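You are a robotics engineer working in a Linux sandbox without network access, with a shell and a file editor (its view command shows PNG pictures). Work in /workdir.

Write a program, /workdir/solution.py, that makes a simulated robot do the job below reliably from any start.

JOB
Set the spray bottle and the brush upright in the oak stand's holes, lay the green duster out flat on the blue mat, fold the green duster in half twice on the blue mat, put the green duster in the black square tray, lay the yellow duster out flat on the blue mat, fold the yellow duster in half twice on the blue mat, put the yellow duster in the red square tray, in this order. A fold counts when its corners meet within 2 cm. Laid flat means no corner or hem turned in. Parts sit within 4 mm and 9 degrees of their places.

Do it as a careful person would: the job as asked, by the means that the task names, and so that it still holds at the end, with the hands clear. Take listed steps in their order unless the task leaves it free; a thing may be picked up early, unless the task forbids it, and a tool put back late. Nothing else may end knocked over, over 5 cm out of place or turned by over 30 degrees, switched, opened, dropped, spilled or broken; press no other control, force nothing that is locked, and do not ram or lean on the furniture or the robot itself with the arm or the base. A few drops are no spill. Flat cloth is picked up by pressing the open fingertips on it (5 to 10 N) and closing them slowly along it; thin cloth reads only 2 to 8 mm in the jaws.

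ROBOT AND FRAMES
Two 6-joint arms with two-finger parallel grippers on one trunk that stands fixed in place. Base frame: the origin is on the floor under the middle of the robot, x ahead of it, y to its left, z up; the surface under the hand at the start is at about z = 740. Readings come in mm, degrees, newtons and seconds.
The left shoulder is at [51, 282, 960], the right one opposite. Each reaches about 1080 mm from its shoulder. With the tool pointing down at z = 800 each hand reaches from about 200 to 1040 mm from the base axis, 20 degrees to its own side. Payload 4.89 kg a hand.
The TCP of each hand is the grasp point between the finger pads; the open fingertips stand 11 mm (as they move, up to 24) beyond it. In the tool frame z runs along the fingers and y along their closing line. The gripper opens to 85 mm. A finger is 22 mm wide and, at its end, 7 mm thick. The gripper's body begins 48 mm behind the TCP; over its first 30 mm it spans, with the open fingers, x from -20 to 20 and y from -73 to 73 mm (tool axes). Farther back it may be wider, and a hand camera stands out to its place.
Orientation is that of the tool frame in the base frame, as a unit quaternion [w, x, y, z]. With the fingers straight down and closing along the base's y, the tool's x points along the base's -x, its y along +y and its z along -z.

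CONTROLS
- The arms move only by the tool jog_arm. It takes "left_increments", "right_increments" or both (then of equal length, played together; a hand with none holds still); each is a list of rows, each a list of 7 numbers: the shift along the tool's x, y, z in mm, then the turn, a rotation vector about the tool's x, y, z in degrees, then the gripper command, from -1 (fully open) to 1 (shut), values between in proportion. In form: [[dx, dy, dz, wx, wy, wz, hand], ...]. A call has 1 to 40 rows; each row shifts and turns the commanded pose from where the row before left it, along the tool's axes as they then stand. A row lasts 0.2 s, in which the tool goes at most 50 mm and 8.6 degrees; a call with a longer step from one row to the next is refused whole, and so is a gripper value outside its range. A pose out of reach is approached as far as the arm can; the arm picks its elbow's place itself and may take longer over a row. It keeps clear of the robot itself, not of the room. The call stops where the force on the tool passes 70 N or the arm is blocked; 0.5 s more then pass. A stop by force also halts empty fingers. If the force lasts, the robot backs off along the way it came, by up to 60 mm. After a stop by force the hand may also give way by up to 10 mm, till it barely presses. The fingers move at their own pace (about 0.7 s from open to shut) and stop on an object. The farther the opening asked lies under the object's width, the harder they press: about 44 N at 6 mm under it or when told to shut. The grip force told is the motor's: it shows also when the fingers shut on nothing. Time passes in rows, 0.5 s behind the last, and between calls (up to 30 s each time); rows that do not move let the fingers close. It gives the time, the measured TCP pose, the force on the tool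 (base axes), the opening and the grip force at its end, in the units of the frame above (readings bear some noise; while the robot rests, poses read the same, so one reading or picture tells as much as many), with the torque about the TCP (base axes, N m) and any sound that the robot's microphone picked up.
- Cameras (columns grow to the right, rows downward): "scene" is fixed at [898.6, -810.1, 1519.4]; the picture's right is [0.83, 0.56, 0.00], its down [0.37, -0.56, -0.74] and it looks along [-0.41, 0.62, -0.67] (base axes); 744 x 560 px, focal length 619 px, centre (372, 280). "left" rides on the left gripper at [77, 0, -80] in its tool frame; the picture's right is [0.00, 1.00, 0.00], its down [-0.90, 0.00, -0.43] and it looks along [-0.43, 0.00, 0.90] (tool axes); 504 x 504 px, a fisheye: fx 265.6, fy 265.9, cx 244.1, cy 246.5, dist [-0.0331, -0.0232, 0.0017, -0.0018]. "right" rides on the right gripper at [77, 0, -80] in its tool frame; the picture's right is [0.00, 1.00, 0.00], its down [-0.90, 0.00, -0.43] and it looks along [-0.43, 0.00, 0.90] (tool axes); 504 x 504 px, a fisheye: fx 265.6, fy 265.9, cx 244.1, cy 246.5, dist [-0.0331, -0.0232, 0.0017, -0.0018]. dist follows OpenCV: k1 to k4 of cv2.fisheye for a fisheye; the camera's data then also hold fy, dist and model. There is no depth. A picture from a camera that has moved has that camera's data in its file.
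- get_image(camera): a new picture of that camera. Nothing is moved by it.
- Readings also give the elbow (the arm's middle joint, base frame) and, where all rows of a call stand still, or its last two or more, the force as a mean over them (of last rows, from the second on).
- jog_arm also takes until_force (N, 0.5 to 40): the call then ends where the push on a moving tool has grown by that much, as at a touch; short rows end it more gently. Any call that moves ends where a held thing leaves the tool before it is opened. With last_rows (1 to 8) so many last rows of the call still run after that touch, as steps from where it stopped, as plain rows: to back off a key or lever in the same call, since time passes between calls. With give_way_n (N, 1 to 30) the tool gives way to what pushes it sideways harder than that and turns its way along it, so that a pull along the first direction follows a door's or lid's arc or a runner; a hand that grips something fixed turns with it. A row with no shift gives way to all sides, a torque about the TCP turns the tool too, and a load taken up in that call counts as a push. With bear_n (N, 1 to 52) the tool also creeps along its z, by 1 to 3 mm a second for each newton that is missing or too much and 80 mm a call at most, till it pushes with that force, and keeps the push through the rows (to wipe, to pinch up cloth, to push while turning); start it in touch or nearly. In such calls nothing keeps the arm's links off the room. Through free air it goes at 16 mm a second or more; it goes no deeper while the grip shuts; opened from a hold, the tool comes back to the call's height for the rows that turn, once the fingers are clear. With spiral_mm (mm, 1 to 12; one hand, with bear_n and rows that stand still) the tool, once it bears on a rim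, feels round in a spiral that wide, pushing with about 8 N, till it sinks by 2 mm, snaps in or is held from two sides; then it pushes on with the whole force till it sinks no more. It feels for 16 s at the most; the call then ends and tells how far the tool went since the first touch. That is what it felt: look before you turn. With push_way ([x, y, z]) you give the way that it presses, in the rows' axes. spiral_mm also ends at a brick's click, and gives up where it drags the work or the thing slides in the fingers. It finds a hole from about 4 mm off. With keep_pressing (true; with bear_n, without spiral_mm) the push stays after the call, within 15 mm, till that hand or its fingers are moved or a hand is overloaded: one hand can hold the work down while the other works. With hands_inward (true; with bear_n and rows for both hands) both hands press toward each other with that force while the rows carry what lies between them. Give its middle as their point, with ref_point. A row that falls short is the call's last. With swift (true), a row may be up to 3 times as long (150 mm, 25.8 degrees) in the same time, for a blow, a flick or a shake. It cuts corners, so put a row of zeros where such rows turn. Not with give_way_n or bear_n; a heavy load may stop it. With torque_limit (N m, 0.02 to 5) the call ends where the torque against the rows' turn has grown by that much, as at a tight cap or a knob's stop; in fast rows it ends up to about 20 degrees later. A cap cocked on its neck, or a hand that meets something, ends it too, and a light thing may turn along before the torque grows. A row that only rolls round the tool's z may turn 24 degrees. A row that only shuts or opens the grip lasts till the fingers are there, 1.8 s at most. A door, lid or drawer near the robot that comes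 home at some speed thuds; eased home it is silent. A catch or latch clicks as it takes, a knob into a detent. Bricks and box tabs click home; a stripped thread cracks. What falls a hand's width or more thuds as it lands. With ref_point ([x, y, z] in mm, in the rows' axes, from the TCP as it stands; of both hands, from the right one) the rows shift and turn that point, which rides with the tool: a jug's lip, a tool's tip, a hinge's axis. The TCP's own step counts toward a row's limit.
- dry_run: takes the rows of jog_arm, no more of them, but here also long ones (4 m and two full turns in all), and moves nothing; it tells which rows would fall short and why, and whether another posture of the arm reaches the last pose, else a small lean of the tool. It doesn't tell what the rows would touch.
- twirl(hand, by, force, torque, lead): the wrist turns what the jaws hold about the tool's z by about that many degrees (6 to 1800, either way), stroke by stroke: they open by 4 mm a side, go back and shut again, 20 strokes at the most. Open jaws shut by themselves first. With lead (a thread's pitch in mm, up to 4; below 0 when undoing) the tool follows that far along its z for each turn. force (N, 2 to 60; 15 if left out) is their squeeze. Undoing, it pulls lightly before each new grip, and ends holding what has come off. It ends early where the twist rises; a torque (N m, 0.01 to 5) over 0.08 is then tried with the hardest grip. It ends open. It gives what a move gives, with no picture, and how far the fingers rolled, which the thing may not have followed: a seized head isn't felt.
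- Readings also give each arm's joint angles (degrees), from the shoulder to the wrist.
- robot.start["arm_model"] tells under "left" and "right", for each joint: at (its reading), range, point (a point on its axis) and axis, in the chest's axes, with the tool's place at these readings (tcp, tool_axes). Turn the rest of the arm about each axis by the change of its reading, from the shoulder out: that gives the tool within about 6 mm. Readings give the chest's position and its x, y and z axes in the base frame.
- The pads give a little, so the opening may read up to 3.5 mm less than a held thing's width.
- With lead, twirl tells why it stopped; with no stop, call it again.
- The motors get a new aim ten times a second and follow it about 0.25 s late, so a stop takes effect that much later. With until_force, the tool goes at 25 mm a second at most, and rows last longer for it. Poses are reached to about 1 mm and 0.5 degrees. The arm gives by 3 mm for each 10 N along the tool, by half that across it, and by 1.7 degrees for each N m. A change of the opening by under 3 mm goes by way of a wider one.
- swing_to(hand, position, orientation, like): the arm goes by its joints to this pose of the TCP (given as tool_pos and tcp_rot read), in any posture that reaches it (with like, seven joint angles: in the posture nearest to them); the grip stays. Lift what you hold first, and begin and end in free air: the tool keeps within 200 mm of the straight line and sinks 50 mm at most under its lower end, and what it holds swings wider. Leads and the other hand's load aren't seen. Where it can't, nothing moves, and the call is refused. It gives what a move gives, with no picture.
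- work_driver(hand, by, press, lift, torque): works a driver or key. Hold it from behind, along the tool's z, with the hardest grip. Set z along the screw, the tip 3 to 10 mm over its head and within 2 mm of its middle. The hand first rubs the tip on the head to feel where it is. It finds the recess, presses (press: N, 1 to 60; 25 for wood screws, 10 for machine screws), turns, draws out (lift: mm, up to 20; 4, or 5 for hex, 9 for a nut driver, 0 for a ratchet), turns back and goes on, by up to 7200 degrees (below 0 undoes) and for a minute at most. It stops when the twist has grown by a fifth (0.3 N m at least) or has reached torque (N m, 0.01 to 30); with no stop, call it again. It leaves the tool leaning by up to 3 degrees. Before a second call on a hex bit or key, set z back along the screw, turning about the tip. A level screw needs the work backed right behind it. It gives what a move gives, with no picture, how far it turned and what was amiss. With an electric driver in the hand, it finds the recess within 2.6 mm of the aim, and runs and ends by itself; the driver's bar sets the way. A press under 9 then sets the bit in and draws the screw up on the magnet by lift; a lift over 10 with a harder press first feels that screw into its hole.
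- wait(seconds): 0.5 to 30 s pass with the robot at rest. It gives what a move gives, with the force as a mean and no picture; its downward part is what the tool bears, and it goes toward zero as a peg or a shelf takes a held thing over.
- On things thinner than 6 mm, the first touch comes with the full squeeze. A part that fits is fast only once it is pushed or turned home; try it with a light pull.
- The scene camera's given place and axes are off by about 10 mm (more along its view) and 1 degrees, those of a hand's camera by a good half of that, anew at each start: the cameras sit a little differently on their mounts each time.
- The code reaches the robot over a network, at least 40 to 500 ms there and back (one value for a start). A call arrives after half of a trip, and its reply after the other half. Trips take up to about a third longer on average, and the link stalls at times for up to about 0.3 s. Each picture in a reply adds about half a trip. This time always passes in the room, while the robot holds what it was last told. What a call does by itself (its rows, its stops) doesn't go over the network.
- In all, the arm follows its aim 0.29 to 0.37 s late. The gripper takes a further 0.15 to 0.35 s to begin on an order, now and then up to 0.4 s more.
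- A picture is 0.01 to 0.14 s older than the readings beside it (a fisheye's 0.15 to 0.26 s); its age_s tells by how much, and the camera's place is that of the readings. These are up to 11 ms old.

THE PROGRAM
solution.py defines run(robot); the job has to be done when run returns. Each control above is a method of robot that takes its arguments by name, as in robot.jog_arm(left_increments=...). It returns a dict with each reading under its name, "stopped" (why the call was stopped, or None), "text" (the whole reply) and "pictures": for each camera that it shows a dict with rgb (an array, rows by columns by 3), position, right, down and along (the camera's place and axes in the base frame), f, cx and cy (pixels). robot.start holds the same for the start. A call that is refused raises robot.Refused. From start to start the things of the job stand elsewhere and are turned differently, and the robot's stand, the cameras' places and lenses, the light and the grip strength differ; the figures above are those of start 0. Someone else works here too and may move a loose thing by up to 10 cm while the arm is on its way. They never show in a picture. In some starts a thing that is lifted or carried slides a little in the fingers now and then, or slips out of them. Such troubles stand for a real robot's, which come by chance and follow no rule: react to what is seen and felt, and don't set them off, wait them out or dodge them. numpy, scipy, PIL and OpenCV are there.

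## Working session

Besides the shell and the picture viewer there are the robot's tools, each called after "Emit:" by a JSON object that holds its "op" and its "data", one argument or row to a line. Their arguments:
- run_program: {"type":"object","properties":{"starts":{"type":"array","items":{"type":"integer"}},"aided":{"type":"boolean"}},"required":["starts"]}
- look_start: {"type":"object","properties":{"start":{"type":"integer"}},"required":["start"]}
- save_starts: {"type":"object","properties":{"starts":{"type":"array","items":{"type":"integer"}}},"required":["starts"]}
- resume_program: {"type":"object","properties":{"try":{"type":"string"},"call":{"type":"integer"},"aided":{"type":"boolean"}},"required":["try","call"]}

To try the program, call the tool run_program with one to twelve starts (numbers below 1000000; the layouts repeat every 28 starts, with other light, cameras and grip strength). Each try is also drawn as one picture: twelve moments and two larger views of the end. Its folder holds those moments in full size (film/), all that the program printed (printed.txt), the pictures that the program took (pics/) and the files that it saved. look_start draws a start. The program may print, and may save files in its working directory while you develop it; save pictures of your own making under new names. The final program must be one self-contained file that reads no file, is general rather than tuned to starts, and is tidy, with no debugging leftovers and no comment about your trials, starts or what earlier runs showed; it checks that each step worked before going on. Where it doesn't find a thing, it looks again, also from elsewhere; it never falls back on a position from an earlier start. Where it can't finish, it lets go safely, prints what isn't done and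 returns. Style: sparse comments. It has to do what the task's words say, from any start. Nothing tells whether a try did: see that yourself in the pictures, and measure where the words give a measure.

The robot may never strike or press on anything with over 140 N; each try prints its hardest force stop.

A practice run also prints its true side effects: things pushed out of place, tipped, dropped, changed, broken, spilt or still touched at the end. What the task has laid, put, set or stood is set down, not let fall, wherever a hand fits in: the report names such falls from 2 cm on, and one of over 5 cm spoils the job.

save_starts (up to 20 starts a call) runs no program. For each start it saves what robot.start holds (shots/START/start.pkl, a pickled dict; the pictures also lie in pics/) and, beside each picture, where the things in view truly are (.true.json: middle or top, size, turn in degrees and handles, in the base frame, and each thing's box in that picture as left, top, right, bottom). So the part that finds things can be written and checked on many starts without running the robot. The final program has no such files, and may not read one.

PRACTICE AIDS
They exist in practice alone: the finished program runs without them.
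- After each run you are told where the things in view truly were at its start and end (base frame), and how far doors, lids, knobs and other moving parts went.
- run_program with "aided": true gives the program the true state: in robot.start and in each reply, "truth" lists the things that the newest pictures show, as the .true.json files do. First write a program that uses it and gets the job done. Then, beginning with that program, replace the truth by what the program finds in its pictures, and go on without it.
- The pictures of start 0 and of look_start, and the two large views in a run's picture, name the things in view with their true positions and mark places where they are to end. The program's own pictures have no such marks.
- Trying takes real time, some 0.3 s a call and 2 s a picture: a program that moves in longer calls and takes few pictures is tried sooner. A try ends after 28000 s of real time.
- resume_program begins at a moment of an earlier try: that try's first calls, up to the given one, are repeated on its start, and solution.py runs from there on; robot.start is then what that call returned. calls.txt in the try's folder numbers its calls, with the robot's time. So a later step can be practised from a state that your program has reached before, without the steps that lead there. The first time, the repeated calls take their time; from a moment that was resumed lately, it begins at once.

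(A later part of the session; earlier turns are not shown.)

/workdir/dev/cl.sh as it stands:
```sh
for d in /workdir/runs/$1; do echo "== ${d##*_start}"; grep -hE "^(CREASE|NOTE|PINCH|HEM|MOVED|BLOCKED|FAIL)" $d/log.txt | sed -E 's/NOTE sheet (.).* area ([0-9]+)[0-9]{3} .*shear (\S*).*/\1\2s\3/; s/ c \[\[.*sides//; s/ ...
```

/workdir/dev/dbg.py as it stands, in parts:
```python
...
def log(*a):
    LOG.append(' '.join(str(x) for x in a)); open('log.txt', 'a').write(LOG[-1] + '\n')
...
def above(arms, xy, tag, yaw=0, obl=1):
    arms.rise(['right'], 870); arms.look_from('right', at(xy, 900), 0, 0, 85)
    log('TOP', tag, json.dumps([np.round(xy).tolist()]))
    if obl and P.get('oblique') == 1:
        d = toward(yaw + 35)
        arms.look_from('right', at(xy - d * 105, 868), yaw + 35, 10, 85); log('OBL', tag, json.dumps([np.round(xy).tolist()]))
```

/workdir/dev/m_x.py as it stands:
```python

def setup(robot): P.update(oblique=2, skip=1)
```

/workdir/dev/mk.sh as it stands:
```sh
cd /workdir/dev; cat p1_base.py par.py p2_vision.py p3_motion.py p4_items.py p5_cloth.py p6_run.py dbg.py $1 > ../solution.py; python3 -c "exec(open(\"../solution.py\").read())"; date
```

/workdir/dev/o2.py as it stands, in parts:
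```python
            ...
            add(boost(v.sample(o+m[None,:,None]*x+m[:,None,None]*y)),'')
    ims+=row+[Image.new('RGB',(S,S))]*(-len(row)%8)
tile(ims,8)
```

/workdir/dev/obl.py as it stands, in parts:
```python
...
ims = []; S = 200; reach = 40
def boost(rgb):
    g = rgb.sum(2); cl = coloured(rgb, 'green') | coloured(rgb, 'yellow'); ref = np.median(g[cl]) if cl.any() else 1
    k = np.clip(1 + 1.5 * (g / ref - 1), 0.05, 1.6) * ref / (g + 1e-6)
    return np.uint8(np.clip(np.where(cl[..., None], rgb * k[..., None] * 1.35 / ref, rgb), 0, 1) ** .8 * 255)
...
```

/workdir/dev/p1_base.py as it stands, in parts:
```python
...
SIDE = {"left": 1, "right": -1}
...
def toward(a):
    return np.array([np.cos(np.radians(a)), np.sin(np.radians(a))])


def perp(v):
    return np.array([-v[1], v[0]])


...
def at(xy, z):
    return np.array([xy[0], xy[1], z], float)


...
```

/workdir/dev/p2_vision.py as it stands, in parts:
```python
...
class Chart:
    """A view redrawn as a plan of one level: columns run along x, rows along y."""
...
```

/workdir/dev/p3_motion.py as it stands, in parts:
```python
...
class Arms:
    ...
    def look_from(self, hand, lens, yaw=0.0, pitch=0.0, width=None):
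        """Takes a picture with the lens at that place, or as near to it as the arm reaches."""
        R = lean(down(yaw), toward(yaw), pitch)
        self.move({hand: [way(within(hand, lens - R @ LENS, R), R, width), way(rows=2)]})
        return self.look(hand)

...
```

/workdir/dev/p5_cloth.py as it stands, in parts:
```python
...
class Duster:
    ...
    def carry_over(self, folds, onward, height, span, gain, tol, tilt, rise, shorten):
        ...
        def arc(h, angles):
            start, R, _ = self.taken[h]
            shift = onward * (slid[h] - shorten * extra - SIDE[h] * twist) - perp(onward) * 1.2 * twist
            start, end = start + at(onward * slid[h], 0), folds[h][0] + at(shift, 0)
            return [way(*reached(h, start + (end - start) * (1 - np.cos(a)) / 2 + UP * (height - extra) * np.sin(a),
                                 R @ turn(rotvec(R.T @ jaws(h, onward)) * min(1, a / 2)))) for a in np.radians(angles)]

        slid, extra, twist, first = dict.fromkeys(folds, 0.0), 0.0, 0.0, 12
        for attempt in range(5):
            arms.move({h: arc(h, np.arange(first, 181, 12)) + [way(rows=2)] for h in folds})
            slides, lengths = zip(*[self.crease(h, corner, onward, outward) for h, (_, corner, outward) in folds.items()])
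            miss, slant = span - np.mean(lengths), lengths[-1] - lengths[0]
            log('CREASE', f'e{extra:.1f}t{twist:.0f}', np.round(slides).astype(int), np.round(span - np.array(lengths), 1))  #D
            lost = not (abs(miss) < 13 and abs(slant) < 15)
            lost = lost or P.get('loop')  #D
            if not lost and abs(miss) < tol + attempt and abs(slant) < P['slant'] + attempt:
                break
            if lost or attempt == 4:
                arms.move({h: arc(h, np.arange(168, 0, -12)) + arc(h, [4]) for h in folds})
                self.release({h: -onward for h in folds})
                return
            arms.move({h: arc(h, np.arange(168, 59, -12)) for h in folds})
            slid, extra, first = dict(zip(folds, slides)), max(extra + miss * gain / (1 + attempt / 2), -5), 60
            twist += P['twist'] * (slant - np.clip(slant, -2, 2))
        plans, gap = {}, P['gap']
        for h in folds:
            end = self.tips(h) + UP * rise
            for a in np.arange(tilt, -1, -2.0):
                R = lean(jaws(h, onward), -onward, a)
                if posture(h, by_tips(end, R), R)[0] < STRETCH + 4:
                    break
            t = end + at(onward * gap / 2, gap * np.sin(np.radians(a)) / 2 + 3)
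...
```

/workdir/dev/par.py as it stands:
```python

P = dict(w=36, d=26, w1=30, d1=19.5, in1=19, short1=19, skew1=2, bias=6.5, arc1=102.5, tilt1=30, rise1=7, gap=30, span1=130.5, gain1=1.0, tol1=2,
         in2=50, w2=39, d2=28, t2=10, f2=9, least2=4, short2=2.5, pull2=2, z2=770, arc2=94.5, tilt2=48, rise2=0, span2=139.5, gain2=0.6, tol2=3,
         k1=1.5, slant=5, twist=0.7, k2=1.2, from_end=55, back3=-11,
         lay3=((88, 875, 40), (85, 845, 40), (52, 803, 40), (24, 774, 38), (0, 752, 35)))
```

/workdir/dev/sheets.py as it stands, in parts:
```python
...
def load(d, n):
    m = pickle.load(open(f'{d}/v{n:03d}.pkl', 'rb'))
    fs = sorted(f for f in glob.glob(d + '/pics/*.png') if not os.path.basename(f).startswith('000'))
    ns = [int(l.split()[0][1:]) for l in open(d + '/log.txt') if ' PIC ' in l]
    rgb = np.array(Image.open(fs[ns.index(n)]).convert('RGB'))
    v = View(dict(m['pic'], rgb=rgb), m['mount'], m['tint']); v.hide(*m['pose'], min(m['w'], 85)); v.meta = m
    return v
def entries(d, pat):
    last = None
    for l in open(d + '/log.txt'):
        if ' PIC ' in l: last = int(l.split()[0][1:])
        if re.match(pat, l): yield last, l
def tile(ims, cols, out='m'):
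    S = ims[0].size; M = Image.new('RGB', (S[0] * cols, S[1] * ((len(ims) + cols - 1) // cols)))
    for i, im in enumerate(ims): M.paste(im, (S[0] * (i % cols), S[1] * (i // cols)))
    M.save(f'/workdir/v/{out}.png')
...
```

```bash
cd /workdir/dev && python3 o2.py '038*'; sh cl.sh '038*' | sed -E 's/\|p\[[0-9.,]*\]//g'
```

```text
== 28
g49s-3|MOVED|g49s-3|g64s0|e0.0t0 [-3 3] [9.4 -0.6]|e4.4t6 [-3 4] [0.8 -2.7]|fold1 [123 268 122 255] A328 |e0.0t0 [-3] [-0.7]|fold2 [120 134 123 135] A169 |pushed [119 134 122 127] A165  stow [128 137 129 126] A181 
y45s-9|MOVED|y45s-10|y64s-7|y65s5|y64s-9|e0.0t0 [-3 -3] [8.8 10.6]|e9.7t0 [-5 -3] [-1.2 -0.4]|fold1 [122 270 125 260] A330 |e0.0t0 [-4] [3.9]|e2.3t0 [-3] [4.2]|e4.0t0 [-3] [2.9]|fold2 [125 139 128 129] A174 |pushed [128 137 128 115] A169  stow [132 139 132 128] A183 
== 31
g48s-2|g65s-2|e0.0t0 [-5 -2] [1.4 -1.5]|fold1 [119 265 122 264] A330 |e0.0t0 [-5] [4.4]|e2.6t0 [-4] [-1.6]|fold2 [128 133 132 130] A172 |pushed [126 133 129 122] A167  stow [130 137 136 126] A182 
y45s-12|y61s-1|y64s-3|e0.0t0 [0 -2] [7 -0.5]|e3.3t4 [-2 -2] [2.3 1.5]|fold1 [126 267 128 258] A327 |e0.0t0 [-3] [6.8]|e4.1t0 [-2] [-2.1]|fold2 [127 131 132 129] A170 |pushed [129 133 129 115] A165  stow [130 132 132 127] A175 
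== 33
g48s-2|MOVED|g49s-3|g64s-3|e0.0t0 [-6 1] [5.5 0.9]|e3.2t2 [-5 1] [-0.6 0.6]|fold1 [118 270 125 258] A330 |e0.0t0 [-6] [-5.2]|e-3.1t0 [-5] [-5.8]|e-5.0t0 [-5] [-4.7]|fold2 [120 136 121 135] A170 |pushed [118 133 122 122] A163  stow [124 136 129 129] A179 
y45s-8|MOVED|y45s-8|y56s9|y65s4|y65s-4|e0.0t0 [-5 -2] [-0.2 0.1]|fold1 [126 269 127 258] A329 |e0.0t0 [-4] [2]|fold2 [121 135 127 131] A173 |pushed [126 134 124 115] A165  stow [132 137 131 112] A174 
== 35
g49s-3|g66s-0|e0.0t0 [-7 -5] [0.5 0.6]|fold1 [121 264 126 258] A329 |e0.0t0 [-1] [3.6]|e2.2t0 [-5] [-4.9]|e0.2t0 [-8] [-3.1]|fold2 [126 130 131 131] A170 |pushed [129 132 130 125] A168  stow [134 137 137 127] A180 
y45s-9|y63s-0|y64s-6|e0.0t0 [-1 -4] [1 1.5]|fold1 [128 268 127 258] A329 |e0.0t0 [-4] [2.5]|fold2 [122 138 128 130] A174 |pushed [125 137 127 117] A169  stow [130 139 129 114] A176 
== 39
g49s-2|g66s-1|e0.0t0 [-9 1] [8 11.4]|e9.7t-1 [-8 0] [-1.5 2.4]|fold1 [126 270 125 258] A329 |e0.0t0 [-3] [5.2]|e3.1t0 [-2] [3.6]|fold2 [124 139 129 134] A174 |pushed [124 137 128 124] A170  stow [129 139 136 129] A182 
y46s-11|y62s-1|y65s-4|e0.0t0 [-3 -3] [5.1 -0.5]|e2.3t2 [-3 -3] [0.2 -0.4]|fold1 [125 268 128 259] A331 |e0.0t0 [-4] [4.6]|e2.8t0 [-3] [-3]|fold2 [126 132 133 131] A172 |pushed [123 132 131 120] A167  stow [127 135 134 125] A175 
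== 40
g48s-3|MOVED|g48s-3|g65s-3|e0.0t0 [-5 2] [13.7 1.1]|e7.4t7 [-5 -1] [2.4 1.3]|fold1 [125 269 122 255] A329 |e0.0t0 [-1] [6.7]|e4.0t0 [0] [2.1]|fold2 [121 132 121 137] A170 |pushed [117 131 121 127] A164  stow [121 135 127 124] A178 
y45s-9|y63s-1|y64s-7|e0.0t0 [-3 -5] [6.9 15.4]|e11.2t-5 [-4 -4] [-1.2 1]|fold1 [121 269 124 260] A331 |e0.0t0 [-3] [0.5]|fold2 [126 139 131 129] A176 |pushed [130 139 131 122] A174  stow [130 140 134 122] A183 
== 43
g49s-3|g66s-3|e0.0t0 [-7 -5] [0.5 -0.4]|fold1 [122 267 128 258] A330 |e0.0t0 [-2] [1.2]|fold2 [124 139 130 133] A174 |pushed [122 137 127 123] A168  stow [127 139 136 130] A184 
y45s-12|MOVED|y45s-13|y64s-6|y65s9|y65s-6|e0.0t0 [1 0] [-1.1 -inf]|fold1 [249 248 248 251] A630 |y65s-10|y65s3|y66s-4|e0.0t0 [-5 -4] [1.5 -1.5]|fold1 [127 269 128 259] A331 |e0.0t0 [-3] [0.4]|fold2 [124 138 127 132] A172 |pushed [123 136 126 117] A165  stow [126 136 129 116] A170 
== 45
g49s-2|MOVED|g49s-3|g64s-0|e0.0t0 [-1 -1] [8.8 -0.8]|e4.0t5 [0 -2] [-1.1 -2]|fold1 [124 268 121 257] A325 |e0.0t0 [0] [2]|fold2 [118 132 124 136] A169 |pushed [107 131 119 122] A155  stow [117 136 128 117] A175 
y45s-9|y62s-3|y65s-5|e0.0t0 [-2 -6] [5.3 0.7]|e3.0t2 [-2 -6] [0.4 1.6]|fold1 [127 265 124 258] A327 |e0.0t0 [-2] [1.1]|fold2 [127 137 127 133] A177 |pushed [130 134 127 119] A172  stow [125 137 131 132] A179 
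```

View /workdir/v/m.png

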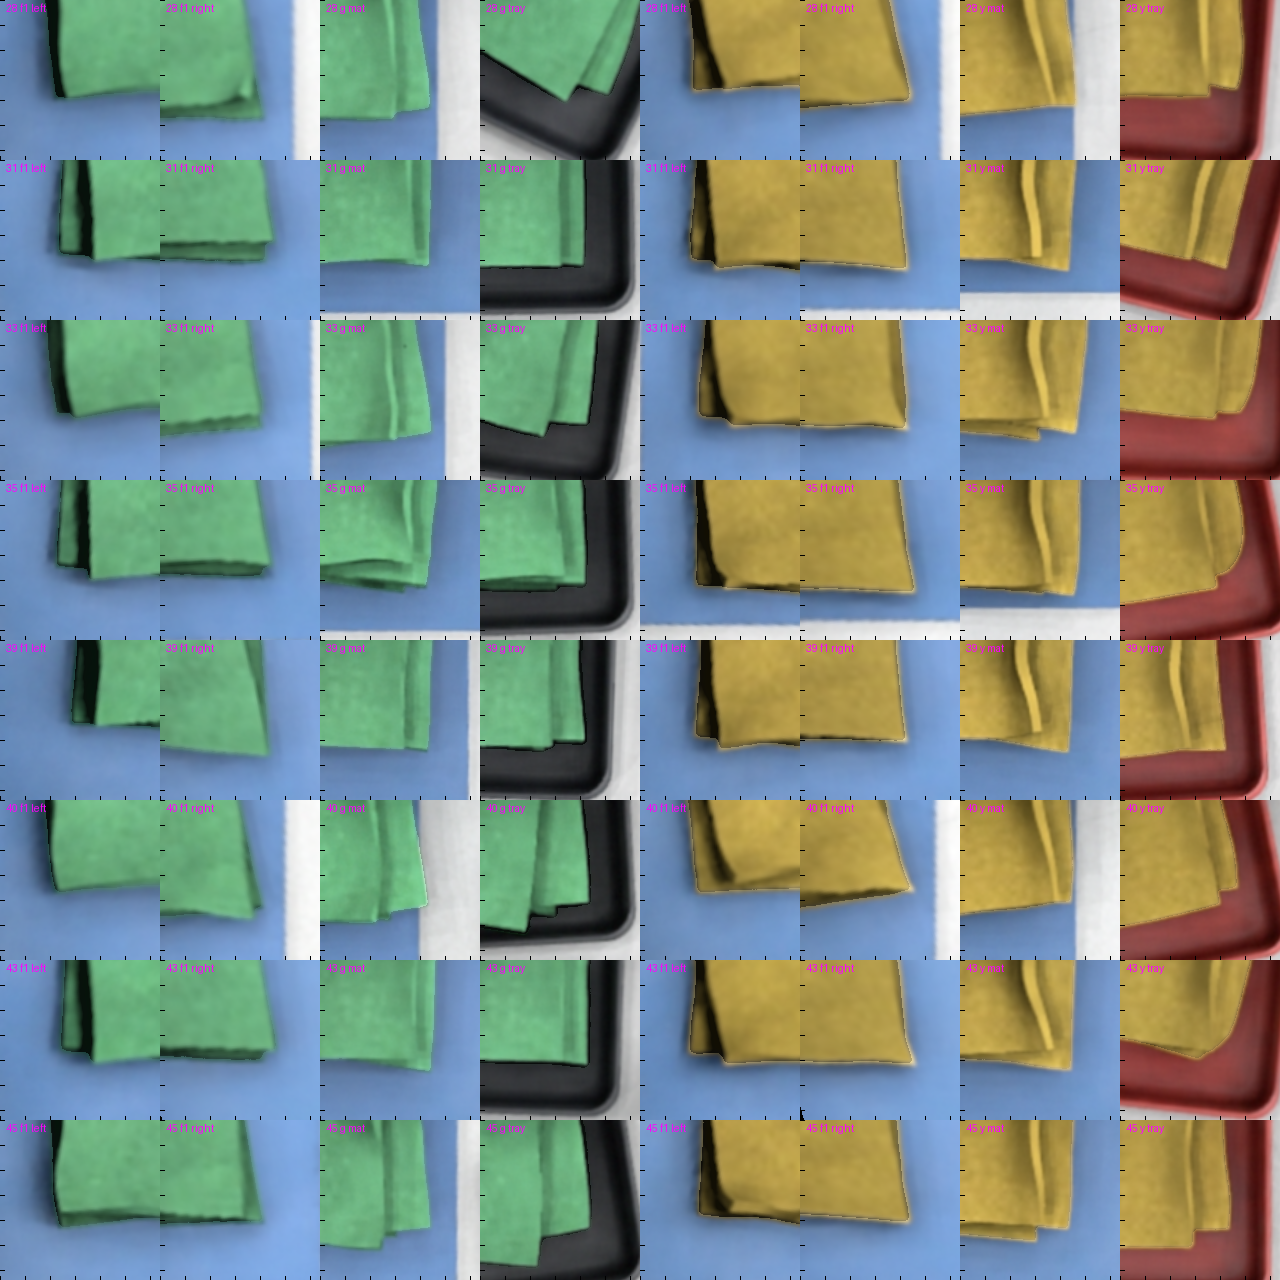

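```bash
cd /workdir/dev && cat > tr2.py <<'E'
from sheets import *
import json
exec(open('obl.py').read().split('for d in')[0].split('import json')[1])
S=300; ims=[]
for a in sys.argv[1:]:
    r,s,col=a.split(':'); d=f'/workdir/runs/{r}_start{s}'
    for n,l in entries(d,'NOTE (pushed|stow) '+col+'|TOP '+col+' tray'):
        v=load(d,n)
        if l[0]=='N': c=np.array(eval(re.search(r' c (\[\[.*?\]\])', l).group(1))).mean(0)
        im=Image.fromarray(boost(Chart(v,c,90,756,180/S).rgb[:S,:S]).transpose(1,0,2)[::-1,::-1].copy()); ImageDraw.Draw(im).text((4,2),a+' '+l[:12],fill=(255,0,255)); ims.append(im)
tile(ims,6)
E
python3 tr2.py 038:43:y 038:35:y 038:33:y 038:45:g
```

```text
(no output)
```

View /workdir/v/m.png

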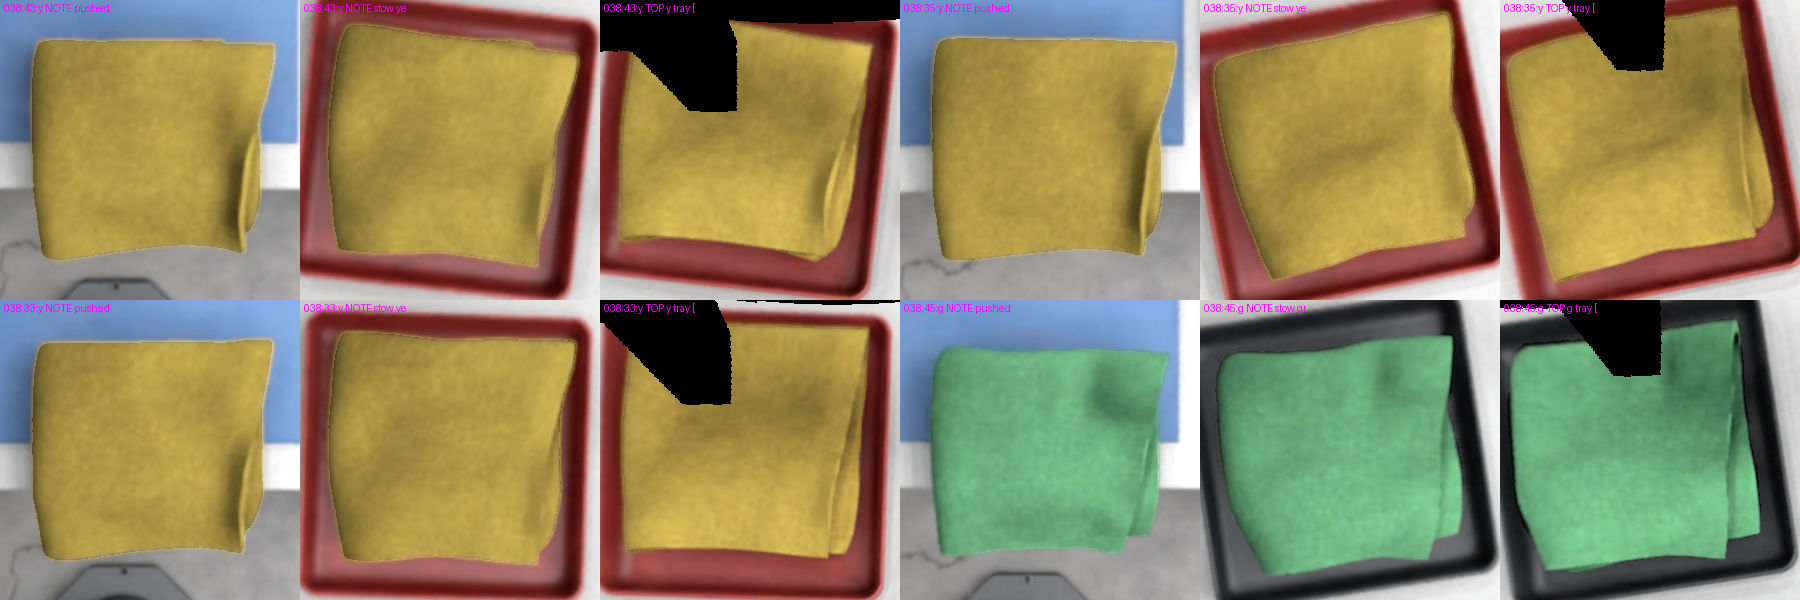

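```bash
cd /workdir/runs; ls 038_start43/film | tail -5; python3 - <<'E'
from PIL import Image
import glob
ims=[]
for s in (43,35,33,31):
    fs=sorted(glob.glob(f'/workdir/runs/038_start{s}/film/*'))
    print(fs[-3:], Image.open(fs[-1]).size)
E
cat /workdir/dev/obl.py
```

```text
07_267s.png
08_334s.png
09_420s.png
10_522s.png
11_624s.png
['/workdir/runs/038_start43/film/09_420s.png', '/workdir/runs/038_start43/film/10_522s.png', '/workdir/runs/038_start43/film/11_624s.png'] (640, 400)
['/workdir/runs/038_start35/film/09_278s.png', '/workdir/runs/038_start35/film/10_346s.png', '/workdir/runs/038_start35/film/11_403s.png'] (640, 400)
['/workdir/runs/038_start33/film/09_361s.png', '/workdir/runs/038_start33/film/10_427s.png', '/workdir/runs/038_start33/film/11_509s.png'] (640, 400)
['/workdir/runs/038_start31/film/09_299s.png', '/workdir/runs/038_start31/film/10_375s.png', '/workdir/runs/038_start31/film/11_444s.png'] (640, 400)
from sheets import *
import json
ims = []; S = 200; reach = 40
def boost(rgb):
    g = rgb.sum(2); cl = coloured(rgb, 'green') | coloured(rgb, 'yellow'); ref = np.median(g[cl]) if cl.any() else 1
    k = np.clip(1 + 1.5 * (g / ref - 1), 0.05, 1.6) * ref / (g + 1e-6)
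    return np.uint8(np.clip(np.where(cl[..., None], rgb * k[..., None] * 1.35 / ref, rgb), 0, 1) ** .8 * 255)
for d in sorted(glob.glob('/workdir/runs/' + sys.argv[1])):
    for n, l in entries(d, 'TOP|OBL'):
        c = np.array(json.loads(l[l.index('[['):]))[0]; v = load(d, n)
        sg = np.array([-1 if 'tray' in l and len(sys.argv) > 3 else 1, 1])
        if l[0] == 'T':
            im = Image.fromarray(boost(Chart(v, c + sg * 10, reach, 756, 2 * reach / S).rgb[:S, :S]).transpose(1, 0, 2)[::-1, ::-1].copy())
        else:
            o = at(c + sg * 8, 757); z = unit(o - v.pos); x = unit(np.cross(z, UP)); y = np.cross(z, x); m = np.linspace(-reach, reach, S)
            im = Image.fromarray(boost(v.sample(o + m[None, :, None] * x + m[:, None, None] * y)))
        D = ImageDraw.Draw(im)
        for i in range(0, S, 25): D.line((i, S - 4, i, S), fill='black'); D.line((0, i, 4, i), fill='black')
        D.text((6, 2), d.split('_')[-1][5:] + ' ' + l[4:l.index('[[')], fill=(255, 0, 255)); ims.append(im)
tile(ims, int(sys.argv[2]))
```

```bash
cd /workdir/dev && python3 - <<'E'
s=open('p5_cloth.py').read()
s=s.replace("""            shift = onward * (slid[h] - shorten * extra - SIDE[h] * twist) - perp(onward) * 1.2 * twist
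            start, end = start + at(onward * slid[h], 0), folds[h][0] + at(shift, 0)
""","""            end = folds[h][0] + at(onward * (slid[h] - shorten * extra - SIDE[h] * twist), 0)
            start = start + at(onward * slid[h], 0)
""")
s=s.replace("abs(miss) < tol + attempt and abs(slant) < P['slant'] + attempt","abs(miss) < tol + attempt * 0.7 and abs(slant) < P['slant'] + attempt * 0.7")
s=s.replace("np.clip(slant, -2, 2)","np.clip(slant, -3, 4)")
open('p5_cloth.py','w').write(s)
p=open('par.py').read()
p=p.replace("slant=5, twist=0.7,","slant=6, twist=0.8,")
open('par.py','w').write(p)
d=open('dbg.py').read()
d=d[:d.index("    if obl and P.get('oblique') == 1:")]+"""    if obl and P.get('oblique') == 1:
      for a in (15, 65):
        d = toward(yaw + a)
        arms.look_from('right', at(xy - d * 105, 868), yaw + a, 10, 85); log('OBL', tag, json.dumps([np.round(xy).tolist()]))
"""
open('dbg.py','w').write(d)
E
sed -i 's/oblique=2/oblique=1/' m_x.py; sh mk.sh m_x.py
```

```text
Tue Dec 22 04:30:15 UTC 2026
```

Emit:
{"op": "run_program", "data": {
  "starts": [40,45,43,28,33,35]
}}

```text
start 40: the program ran to its end; ended at 499 s after 238 calls; force stops 0; side effects: none; picture: runs/039_start40/film.png
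truly, at the start (base frame, mm): oak stand middle [897.0, -408.0, 756.0], turned 159.0 degrees; spray bottle middle [737.0, -453.0, 790.0], turned -26.0 degrees; dusting brush middle [661.0, -470.0, 780.0], turned 59.0 degrees; green duster middle [615.0, 381.0, 751.0]; blue mat top [735.0, 45.0, 742.0], turned -90.0 degrees; duster tray black top [616.0, -261.0, 744.0], turned -87.0 degrees; yellow duster middle [874.0, 402.0, 753.0]; duster tray red top [870.0, -240.0, 744.0], turned -78.0 degrees; square tray middle [616.0, -261.0, 750.0], turned -87.0 degrees; square tray middle [870.0, -240.0, 750.0], turned -78.0 degrees
truly, at the end (base frame, mm): oak stand middle [897.0, -408.0, 756.0], turned 159.0 degrees; spray bottle middle [737.0, -453.0, 790.0], turned -26.0 degrees; dusting brush middle [661.0, -470.0, 780.0], turned 59.0 degrees; green duster middle [615.0, -259.0, 757.0]; blue mat top [735.0, 45.0, 742.0], turned -90.0 degrees; duster tray black top [616.0, -261.0, 744.0], turned -87.0 degrees; yellow duster middle [868.0, -237.0, 758.0]; duster tray red top [870.0, -240.0, 744.0], turned -78.0 degrees; square tray middle [616.0, -261.0, 750.0], turned -87.0 degrees

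start 45: the program ran to its end; ended at 502 s after 218 calls; force stops 0; side effects: none; picture: runs/039_start45/film.png
truly, at the start (base frame, mm): oak stand middle [716.0, -435.0, 756.0], turned 93.0 degrees; spray bottle middle [530.0, -473.0, 790.0], turned -49.0 degrees; dusting brush middle [637.0, -410.0, 780.0], turned 148.0 degrees; green duster middle [569.0, 412.0, 751.0]; blue mat top [685.0, 45.0, 742.0], turned -90.0 degrees; duster tray black top [573.0, -245.0, 744.0], turned -81.0 degrees; yellow duster middle [836.0, 399.0, 753.0]; duster tray red top [780.0, -235.0, 744.0], turned -90.0 degrees; square tray middle [573.0, -245.0, 750.0], turned -81.0 degrees; square tray middle [780.0, -235.0, 750.0], turned -90.0 degrees
truly, at the end (base frame, mm): oak stand middle [716.0, -435.0, 756.0], turned 93.0 degrees; spray bottle middle [530.0, -473.0, 790.0], turned -49.0 degrees; dusting brush middle [637.0, -410.0, 780.0], turned 148.0 degrees; green duster middle [571.0, -242.0, 758.0]; blue mat top [685.0, 45.0, 742.0], turned -90.0 degrees; duster tray black top [573.0, -245.0, 744.0], turned -81.0 degrees; yellow duster middle [783.0, -234.0, 759.0]; duster tray red top [780.0, -235.0, 744.0], turned -90.0 degrees; square tray middle [573.0, -245.0, 750.0], turned -81.0 degrees

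start 43: the program ran to its end; ended at 555 s after 259 calls; force stops 0; side effects: none; picture: runs/039_start43/film.png
truly, at the start (base frame, mm): oak stand middle [844.0, -474.0, 756.0], turned -24.0 degrees; spray bottle middle [530.0, -463.0, 790.0], turned 12.0 degrees; dusting brush middle [616.0, -480.0, 780.0], turned 95.0 degrees; green duster middle [623.0, 338.0, 751.0]; blue mat top [735.0, -5.0, 742.0], turned -90.0 degrees; duster tray black top [617.0, -329.0, 744.0], turned -92.0 degrees; yellow duster middle [895.0, 297.0, 753.0]; duster tray red top [855.0, -305.0, 744.0], turned -96.0 degrees; square tray middle [617.0, -329.0, 750.0], turned -92.0 degrees; square tray middle [855.0, -305.0, 750.0], turned -96.0 degrees
truly, at the end (base frame, mm): oak stand middle [844.0, -474.0, 756.0], turned -24.0 degrees; spray bottle middle [530.0, -463.0, 790.0], turned 12.0 degrees; dusting brush middle [616.0, -480.0, 780.0], turned 95.0 degrees; green duster middle [617.0, -327.0, 757.0]; blue mat top [735.0, -5.0, 742.0], turned -90.0 degrees; duster tray black top [617.0, -329.0, 744.0], turned -92.0 degrees; yellow duster middle [852.0, -303.0, 757.0]; duster tray red top [854.0, -305.0, 744.0], turned -96.0 degrees; square tray middle [617.0, -329.0, 750.0], turned -92.0 degrees

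start 28: the program ran to its end; ended at 587 s after 302 calls; force stops 0; side effects: none; picture: runs/039_start28/film.png
truly, at the start (base frame, mm): oak stand middle [600.0, -470.0, 756.0], turned 178.0 degrees; spray bottle middle [474.0, -480.0, 790.0], turned -56.0 degrees; dusting brush middle [416.0, -438.0, 780.0], turned -108.0 degrees; green duster middle [512.0, 360.0, 751.0]; blue mat top [635.0, 45.0, 742.0], turned -90.0 degrees; duster tray black top [513.0, -275.0, 744.0], turned -26.0 degrees; yellow duster middle [791.0, 385.0, 753.0]; duster tray red top [757.0, -238.0, 744.0], turned -95.0 degrees; square tray middle [513.0, -275.0, 750.0], turned -26.0 degrees; square tray middle [757.0, -238.0, 750.0], turned -95.0 degrees
truly, at the end (base frame, mm): oak stand middle [600.0, -470.0, 756.0], turned 178.0 degrees; spray bottle middle [474.0, -480.0, 790.0], turned -56.0 degrees; dusting brush middle [416.0, -438.0, 780.0], turned -108.0 degrees; green duster middle [516.0, -273.0, 759.0]; blue mat top [635.0, 45.0, 742.0], turned -90.0 degrees; duster tray black top [513.0, -275.0, 744.0], turned -26.0 degrees; yellow duster middle [757.0, -235.0, 758.0]; duster tray red top [757.0, -238.0, 744.0], turned -95.0 degrees; square tray middle [513.0, -275.0, 750.0], turned -26.0 degrees

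start 33: the program ran to its end; ended at 664 s after 316 calls; force stops 0; side effects: none; picture: runs/039_start33/film.png
truly, at the start (base frame, mm): oak stand middle [559.0, -497.0, 756.0], turned 85.0 degrees; spray bottle middle [799.0, -458.0, 790.0], turned 27.0 degrees; dusting brush middle [659.0, -470.0, 780.0], turned -172.0 degrees; green duster middle [558.0, 307.0, 751.0]; blue mat top [685.0, -5.0, 742.0], turned -90.0 degrees; duster tray black top [565.0, -316.0, 744.0], turned -98.0 degrees; yellow duster middle [822.0, 361.0, 753.0]; duster tray red top [780.0, -290.0, 744.0], turned -92.0 degrees
truly, at the end (base frame, mm): oak stand middle [559.0, -497.0, 756.0], turned 85.0 degrees; spray bottle middle [799.0, -458.0, 790.0], turned 27.0 degrees; dusting brush middle [659.0, -470.0, 780.0], turned -172.0 degrees; green duster middle [567.0, -316.0, 759.0]; blue mat top [685.0, -5.0, 742.0], turned -90.0 degrees; duster tray black top [565.0, -316.0, 744.0], turned -98.0 degrees; yellow duster middle [778.0, -288.0, 757.0]; duster tray red top [780.0, -290.0, 744.0], turned -92.0 degrees; square tray middle [565.0, -316.0, 750.0], turned -98.0 degrees

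start 35: the program ran to its end; ended at 411 s after 205 calls; force stops 0; side effects: none; picture: runs/039_start35/film.png
truly, at the start (base frame, mm): oak stand middle [687.0, -396.0, 756.0], turned 169.0 degrees; spray bottle middle [885.0, -476.0, 790.0], turned 158.0 degrees; dusting brush middle [790.0, -460.0, 780.0], turned -69.0 degrees; green duster middle [675.0, 397.0, 751.0]; blue mat top [785.0, 45.0, 742.0], turned -90.0 degrees; duster tray black top [692.0, -232.0, 744.0], turned -88.0 degrees; yellow duster middle [906.0, 411.0, 753.0]; duster tray red top [913.0, -264.0, 744.0], turned -79.0 degrees; square tray middle [692.0, -232.0, 750.0], turned -88.0 degrees
truly, at the end (base frame, mm): oak stand middle [687.0, -396.0, 756.0], turned 169.0 degrees; spray bottle middle [885.0, -476.0, 790.0], turned 158.0 degrees; dusting brush middle [790.0, -460.0, 780.0], turned -69.0 degrees; green duster middle [692.0, -230.0, 757.0]; blue mat top [785.0, 45.0, 742.0], turned -90.0 degrees; duster tray black top [692.0, -232.0, 744.0], turned -88.0 degrees; yellow duster middle [912.0, -263.0, 757.0]; duster tray red top [913.0, -264.0, 744.0], turned -79.0 degrees
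```

```bash
cd /workdir/dev && sed -i 's/(-len(row)%8)/(-len(row)%K)/; s/tile(ims,8)/tile(ims,K)/; s/^S=160;/K=int(sys.argv[2]) if len(sys.argv)>2 else 8; S=160;/' o2.py && python3 o2.py '039*' 12; sh cl.sh '039*' | sed -E 's/\|p\[[0-9.,]*\]//g'
```

```text
== 28
g49s-3|MOVED|g49s-3|g64s-1|e0.0t0 [-6 -2] [15.4 5.5]|e10.5t5 [-5 0] [5.6 -7]|e10.0t12 [-5 0] [7.7 -1.5]|e11.5t16 [-5 0] [6 -4.4]|e11.8t21 [-5 0] [7.5 -1.8]|fold1 [245 247 243 251] A625 |g64s-2|e0.0t0 [-3 -1] [11.2 0.1]|e5.7t6 [-1 0] [7 -4.6]|e6.4t12 [-1 0] [5.6 -3.6]|e6.9t16 [0 0] [4 -3.6]|fold1 [118 273 120 260] A329 |e0.0t0 [-4] [-5.2]|e-3.1t0 [-4] [-4.1]|e-4.8t0 [-4] [-4]|fold2 [120 137 125 136] A172 |pushed [123 135 122 121] A166  stow [133 136 131 120] A182 
y45s-9|MOVED|y45s-10|y54s8|y65s4|y65s-6|e0.0t0 [0 -5] [-0.5 -1.5]|fold1 [129 267 124 257] A330 |e0.0t0 [-4] [4.5]|e2.7t0 [-4] [0.5]|fold2 [120 135 128 135] A176 |pushed [112 137 123 122] A169  stow [122 137 133 128] A181 
== 33
g48s-2|MOVED|g49s-3|g65s-1|fold1 [244 248 242 250] A619 |g64s-0|e0.0t0 [-1 2] [5.5 0.1]|e2.8t1 [-1 2] [3.9 0]|fold1 [117 268 126 256] A330 |e0.0t0 [-5] [-4.9]|e-2.9t0 [-4] [-5.4]|e-5.0t0 [-5] [-5.7]|e-5.0t0 [-6] [-6.1]|e-5.0t0 [-6] [-6.2]|fold2 [112 261 119 248] A307 |fold1 [116 270 123 258] A331 |e0.0t0 [-2] [-6.2]|e-3.7t0 [-3] [-3.7]|e-5.0t0 [-3] [-3]|fold2 [120 139 122 133] A171 |pushed [117 137 122 127] A165  stow [121 140 128 129] A181 
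y45s-9|MOVED|y45s-9|y56s5|y65s3|y65s-2|e0.0t0 [-6 -3] [3.5 2.8]|e3.2t0 [-4 -2] [1.5 1.7]|fold1 [127 270 129 256] A329 |e0.0t0 [2] [-5.7]|e-3.4t0 [2] [-2.5]|fold2 [125 138 128 132] A172 |pushed [122 137 126 120] A166  stow [125 139 132 128] A175 
== 35
g49s-3|g66s-1|e0.0t0 [-9 -5] [-1.5 -0.5]|fold1 [123 264 125 261] A329 |e0.0t0 [-4] [-4.7]|e-2.8t0 [-4] [-3.8]|e-4.3t0 [-5] [2]|fold2 [125 139 130 132] A176 |pushed [123 139 129 122] A170  stow [127 139 134 128] A183 
y45s-9|y62s-2|y64s-5|e0.0t0 [-2 -2] [3 0.4]|fold1 [127 268 129 257] A329 |e0.0t0 [-1] [-1.6]|fold2 [127 136 129 130] A172 |pushed [125 135 130 121] A168  stow [128 137 129 127] A174 
== 40
g49s-3|MOVED|g49s-3|g63s10|g66s-4|e0.0t0 [-6 -7] [-0.5 -1.5]|fold1 [128 269 128 258] A331 |e0.0t0 [-3] [4.4]|e2.7t0 [-2] [3.9]|e4.2t0 [-3] [4.2]|fold2 [124 138 128 134] A176 |pushed [122 137 127 123] A169  stow [127 141 135 133] A186 
y45s-9|y61s-1|y65s-4|e0.0t0 [-3 -4] [5.5 9.3]|e7.4t-1 [0 -4] [1.5 6.3]|e10.0t-2 [0 -4] [-3.5 0.3]|fold1 [121 270 127 254] A341 |e0.0t0 [-2] [6.7]|e4.0t0 [0] [-2.2]|fold2 [135 132 140 122] A178 |pushed [137 132 141 119] A178  stow [138 136 143 119] A185 
== 43
g49s-3|g66s-2|e0.0t0 [-7 -3] [-0.1 -1.5]|fold1 [124 267 126 259] A331 |e0.0t0 [-2] [1]|fold2 [124 138 129 132] A174 |pushed [118 137 126 120] A165  stow [127 143 136 130] A188 
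y45s-13|MOVED|y45s-13|y65s-5|y66s5|y66s-2|e0.0t0 [5 0] [7.4 -inf]|fold1 [245 249 251 254] A632 |y65s-5|e0.0t0 [-3 -1] [3.4 4.6]|e4.0t0 [-2 0] [0.5 1.6]|fold1 [127 270 128 255] A329 |e0.0t0 [-1] [1.3]|fold2 [123 138 129 132] A173 |pushed [126 137 127 119] A168  stow [126 140 132 125] A182 
== 45
g49s-3|MOVED|g49s-3|g65s-0|e0.0t0 [-3 -3] [12.8 3.4]|e8.1t4 [-2 -3] [4 -0.8]|fold1 [121 271 125 257] A332 |e0.0t0 [-2] [-5.3]|e-3.2t0 [-3] [-4.3]|e-4.9t0 [-3] [-0.3]|fold2 [123 138 124 134] A173 |pushed [119 136 124 126] A167  stow [126 140 126 137] A182 
y46s-9|y63s-2|y64s-4|e0.0t0 [5 -2] [0.1 -2.5]|fold1 [126 268 127 260] A330 |e0.0t0 [-2] [2.5]|fold2 [124 139 131 130] A176 |pushed [128 137 129 117] A171  stow [132 140 132 120] A178 
```

View /workdir/v/m.png

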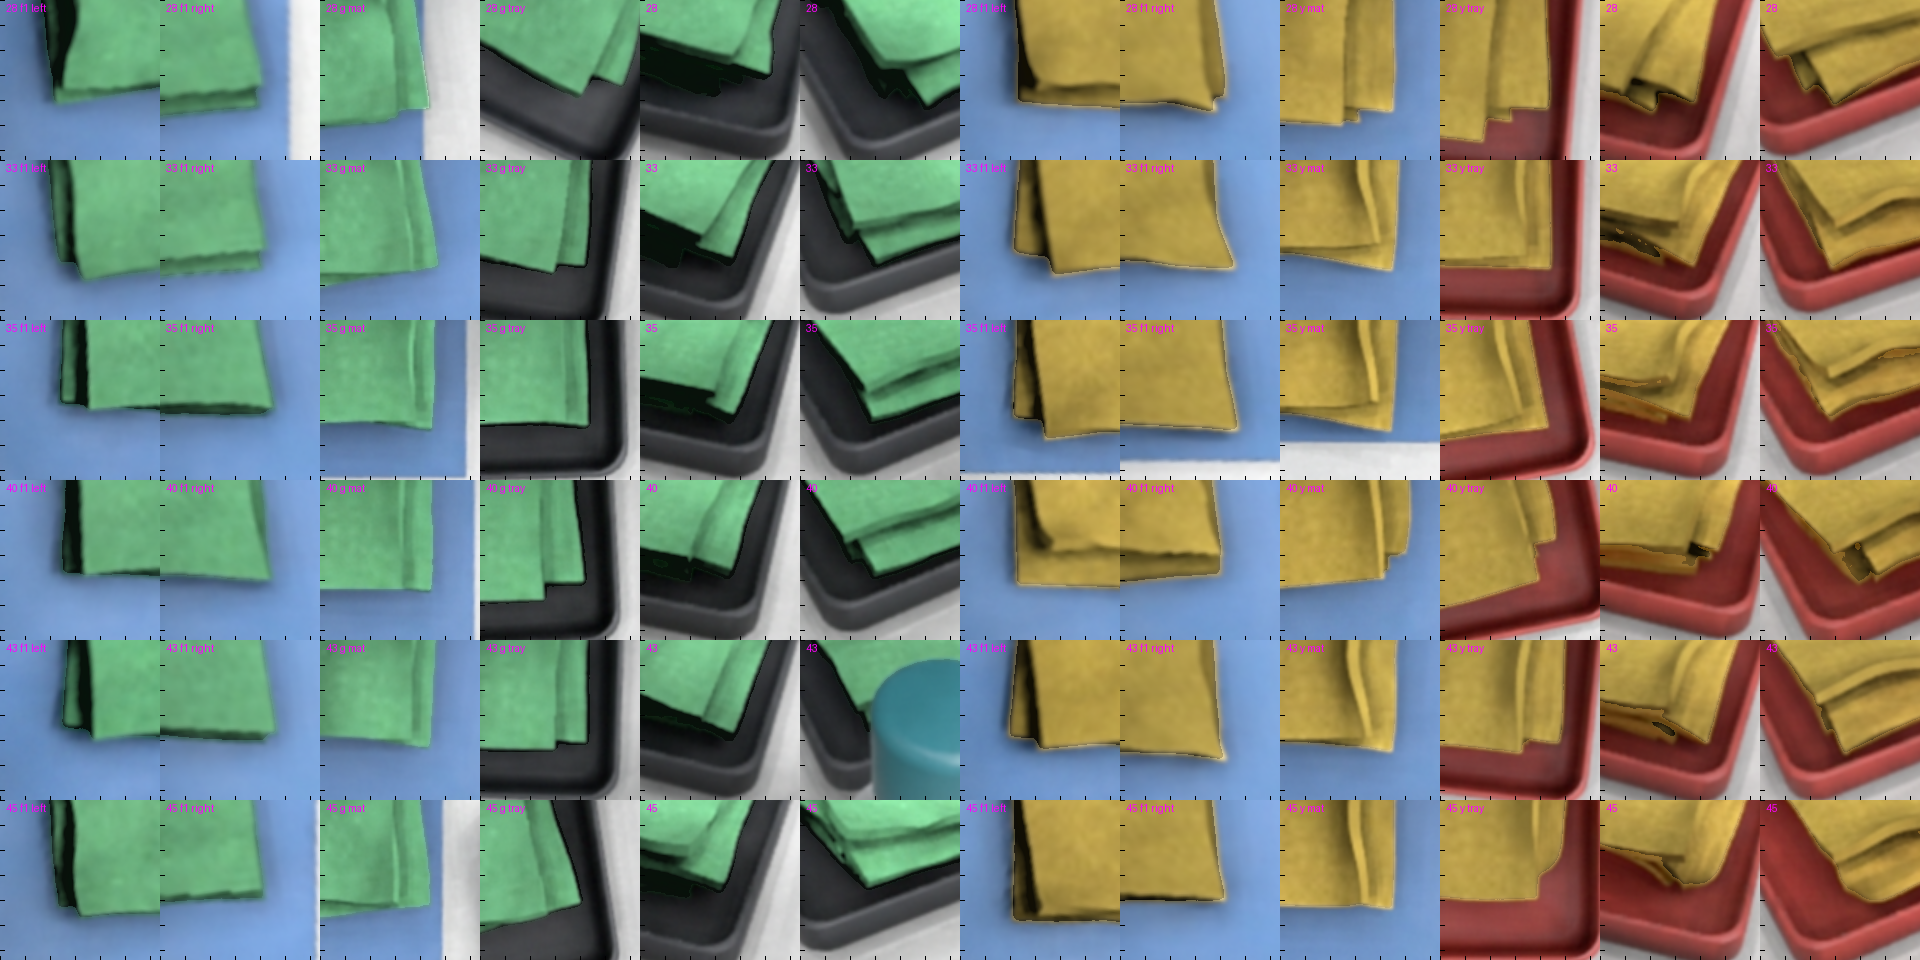

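```bash
cd /workdir/dev && cat > seq.py <<'E'
from sheets import *
import json
exec(open('obl.py').read().split('for d in')[0].split('import json')[1])
S=380; ims=[]
d=f'/workdir/runs/{sys.argv[1]}'; a,b=map(int,sys.argv[2:4])
for l in open(d+'/log.txt'):
    if ' PIC ' in l:
        n=int(l.split()[0][1:])
        if a<=n<=b and not any(k in l for k in sys.argv[5:]):
            v=load(d,n); im=Image.fromarray(boost(v.rgb)).resize((S,S),Image.LANCZOS); ImageDraw.Draw(im).text((4,2),l[:40],fill=(255,0,255)); ims.append(im)
tile(ims,int(sys.argv[4]))
E
grep -n -E 'PIC|NOTE|CREASE' ../runs/039_start28/log.txt | tail -32 | cut -c1-190
```

```text
274:#218 PIC right scoop:940<spread:1033<lay_flat:1104<finish:1286
289:#231 PIC left look_from:523<see:912<lay_flat:1086<finish:1286
290:NOTE sheet yellow c [[465, -92], [719, -95], [720, 158], [464, 167]] sides [254.5 252.5 255.7 259.5] size [264.6 265.6] area 65647 dent 7.4 blunt 18 shear -6 None
292:#233 PIC left scoop:940<fold_first:1175<finish:1286
294:#234 PIC right scoop:940<fold_first:1175<finish:1286
305:#243 PIC left crease:1114<carry_over:1143<fold_first:1182<finish:1286
306:#244 PIC right crease:1114<carry_over:1143<fold_first:1182<finish:1286
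307:CREASE e0.0t0 [ 0 -5] [-0.5 -1.5]
309:#246 PIC left both:1404<carry_over:1168<fold_first:1182<finish:1286
311:#247 PIC right both:1404<carry_over:1168<fold_first:1182<finish:1286
316:#251 PIC left look_from:523<see:912<finish:1299
317:NOTE fold1 yellow c [[464, -89], [593, -90], [592, 177], [468, 168]] sides [129.5 267.  124.3 257.5] size [133. 271.] area 33042 dent 4.3 blunt 18 shear 5 None
319:#253 PIC left scoop:940<fold_second:1189<finish:1288
330:#262 PIC left crease:1114<carry_over:1143<fold_second:1193<finish:1288
331:CREASE e0.0t0 [-4] [4.5]
334:#265 PIC left crease:1114<carry_over:1143<fold_second:1193<finish:1288
335:CREASE e2.7t0 [-4] [0.5]
340:#270 PIC right look_from:523<survey:578<find_tray:1201<finish:1296
342:#272 PIC right look_from:523<survey:578<find_tray:1201<finish:1296
344:#274 PIC right look_from:523<find_tray:1204<finish:1296
346:#276 PIC right look_from:523<see:912<finish:1299
347:NOTE fold2 yellow c [[466, -92], [586, -102], [588, 34], [460, 43]] sides [120.4 135.5 128.9 135.1] size [134.8 143.4] area 17678 dent 5.0 blunt 30 shear -11 None
349:#278 PIC right look_from:523<above:1412<finish:1301
352:#280 PIC right push_out:1219<stow:1245<finish:1290
358:#286 PIC right look_from:523<see:912<finish:1299
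359:NOTE pushed yellow c [[375, -99], [487, -103], [475, 34], [352, 21]] sides [112.4 137.1 123.  122. ] size [130.7 145.8] area 16905 dent 4.0 blunt 45 shear -11 None
364:#290 PIC right stow:1256<finish:1290
369:#294 PIC right look_from:523<see:912<finish:1299
370:NOTE stow yellow c [[699, -307], [821, -313], [821, -175], [688, -178]] sides [122.1 137.5 133.  128.9] size [138.  142.7] area 18160 dent 6.1 blunt 41 shear -6 None
372:#296 PIC right look_from:523<above:1412<finish:1301
375:#298 PIC right look_from:523<above:1417<finish:1301
378:#300 PIC right look_from:523<above:1417<finish:1301
```

```bash
cd /workdir/dev && python3 seq.py 039_start28 231 286 5 survey find_tray push_out
```

```text
(no output)
```

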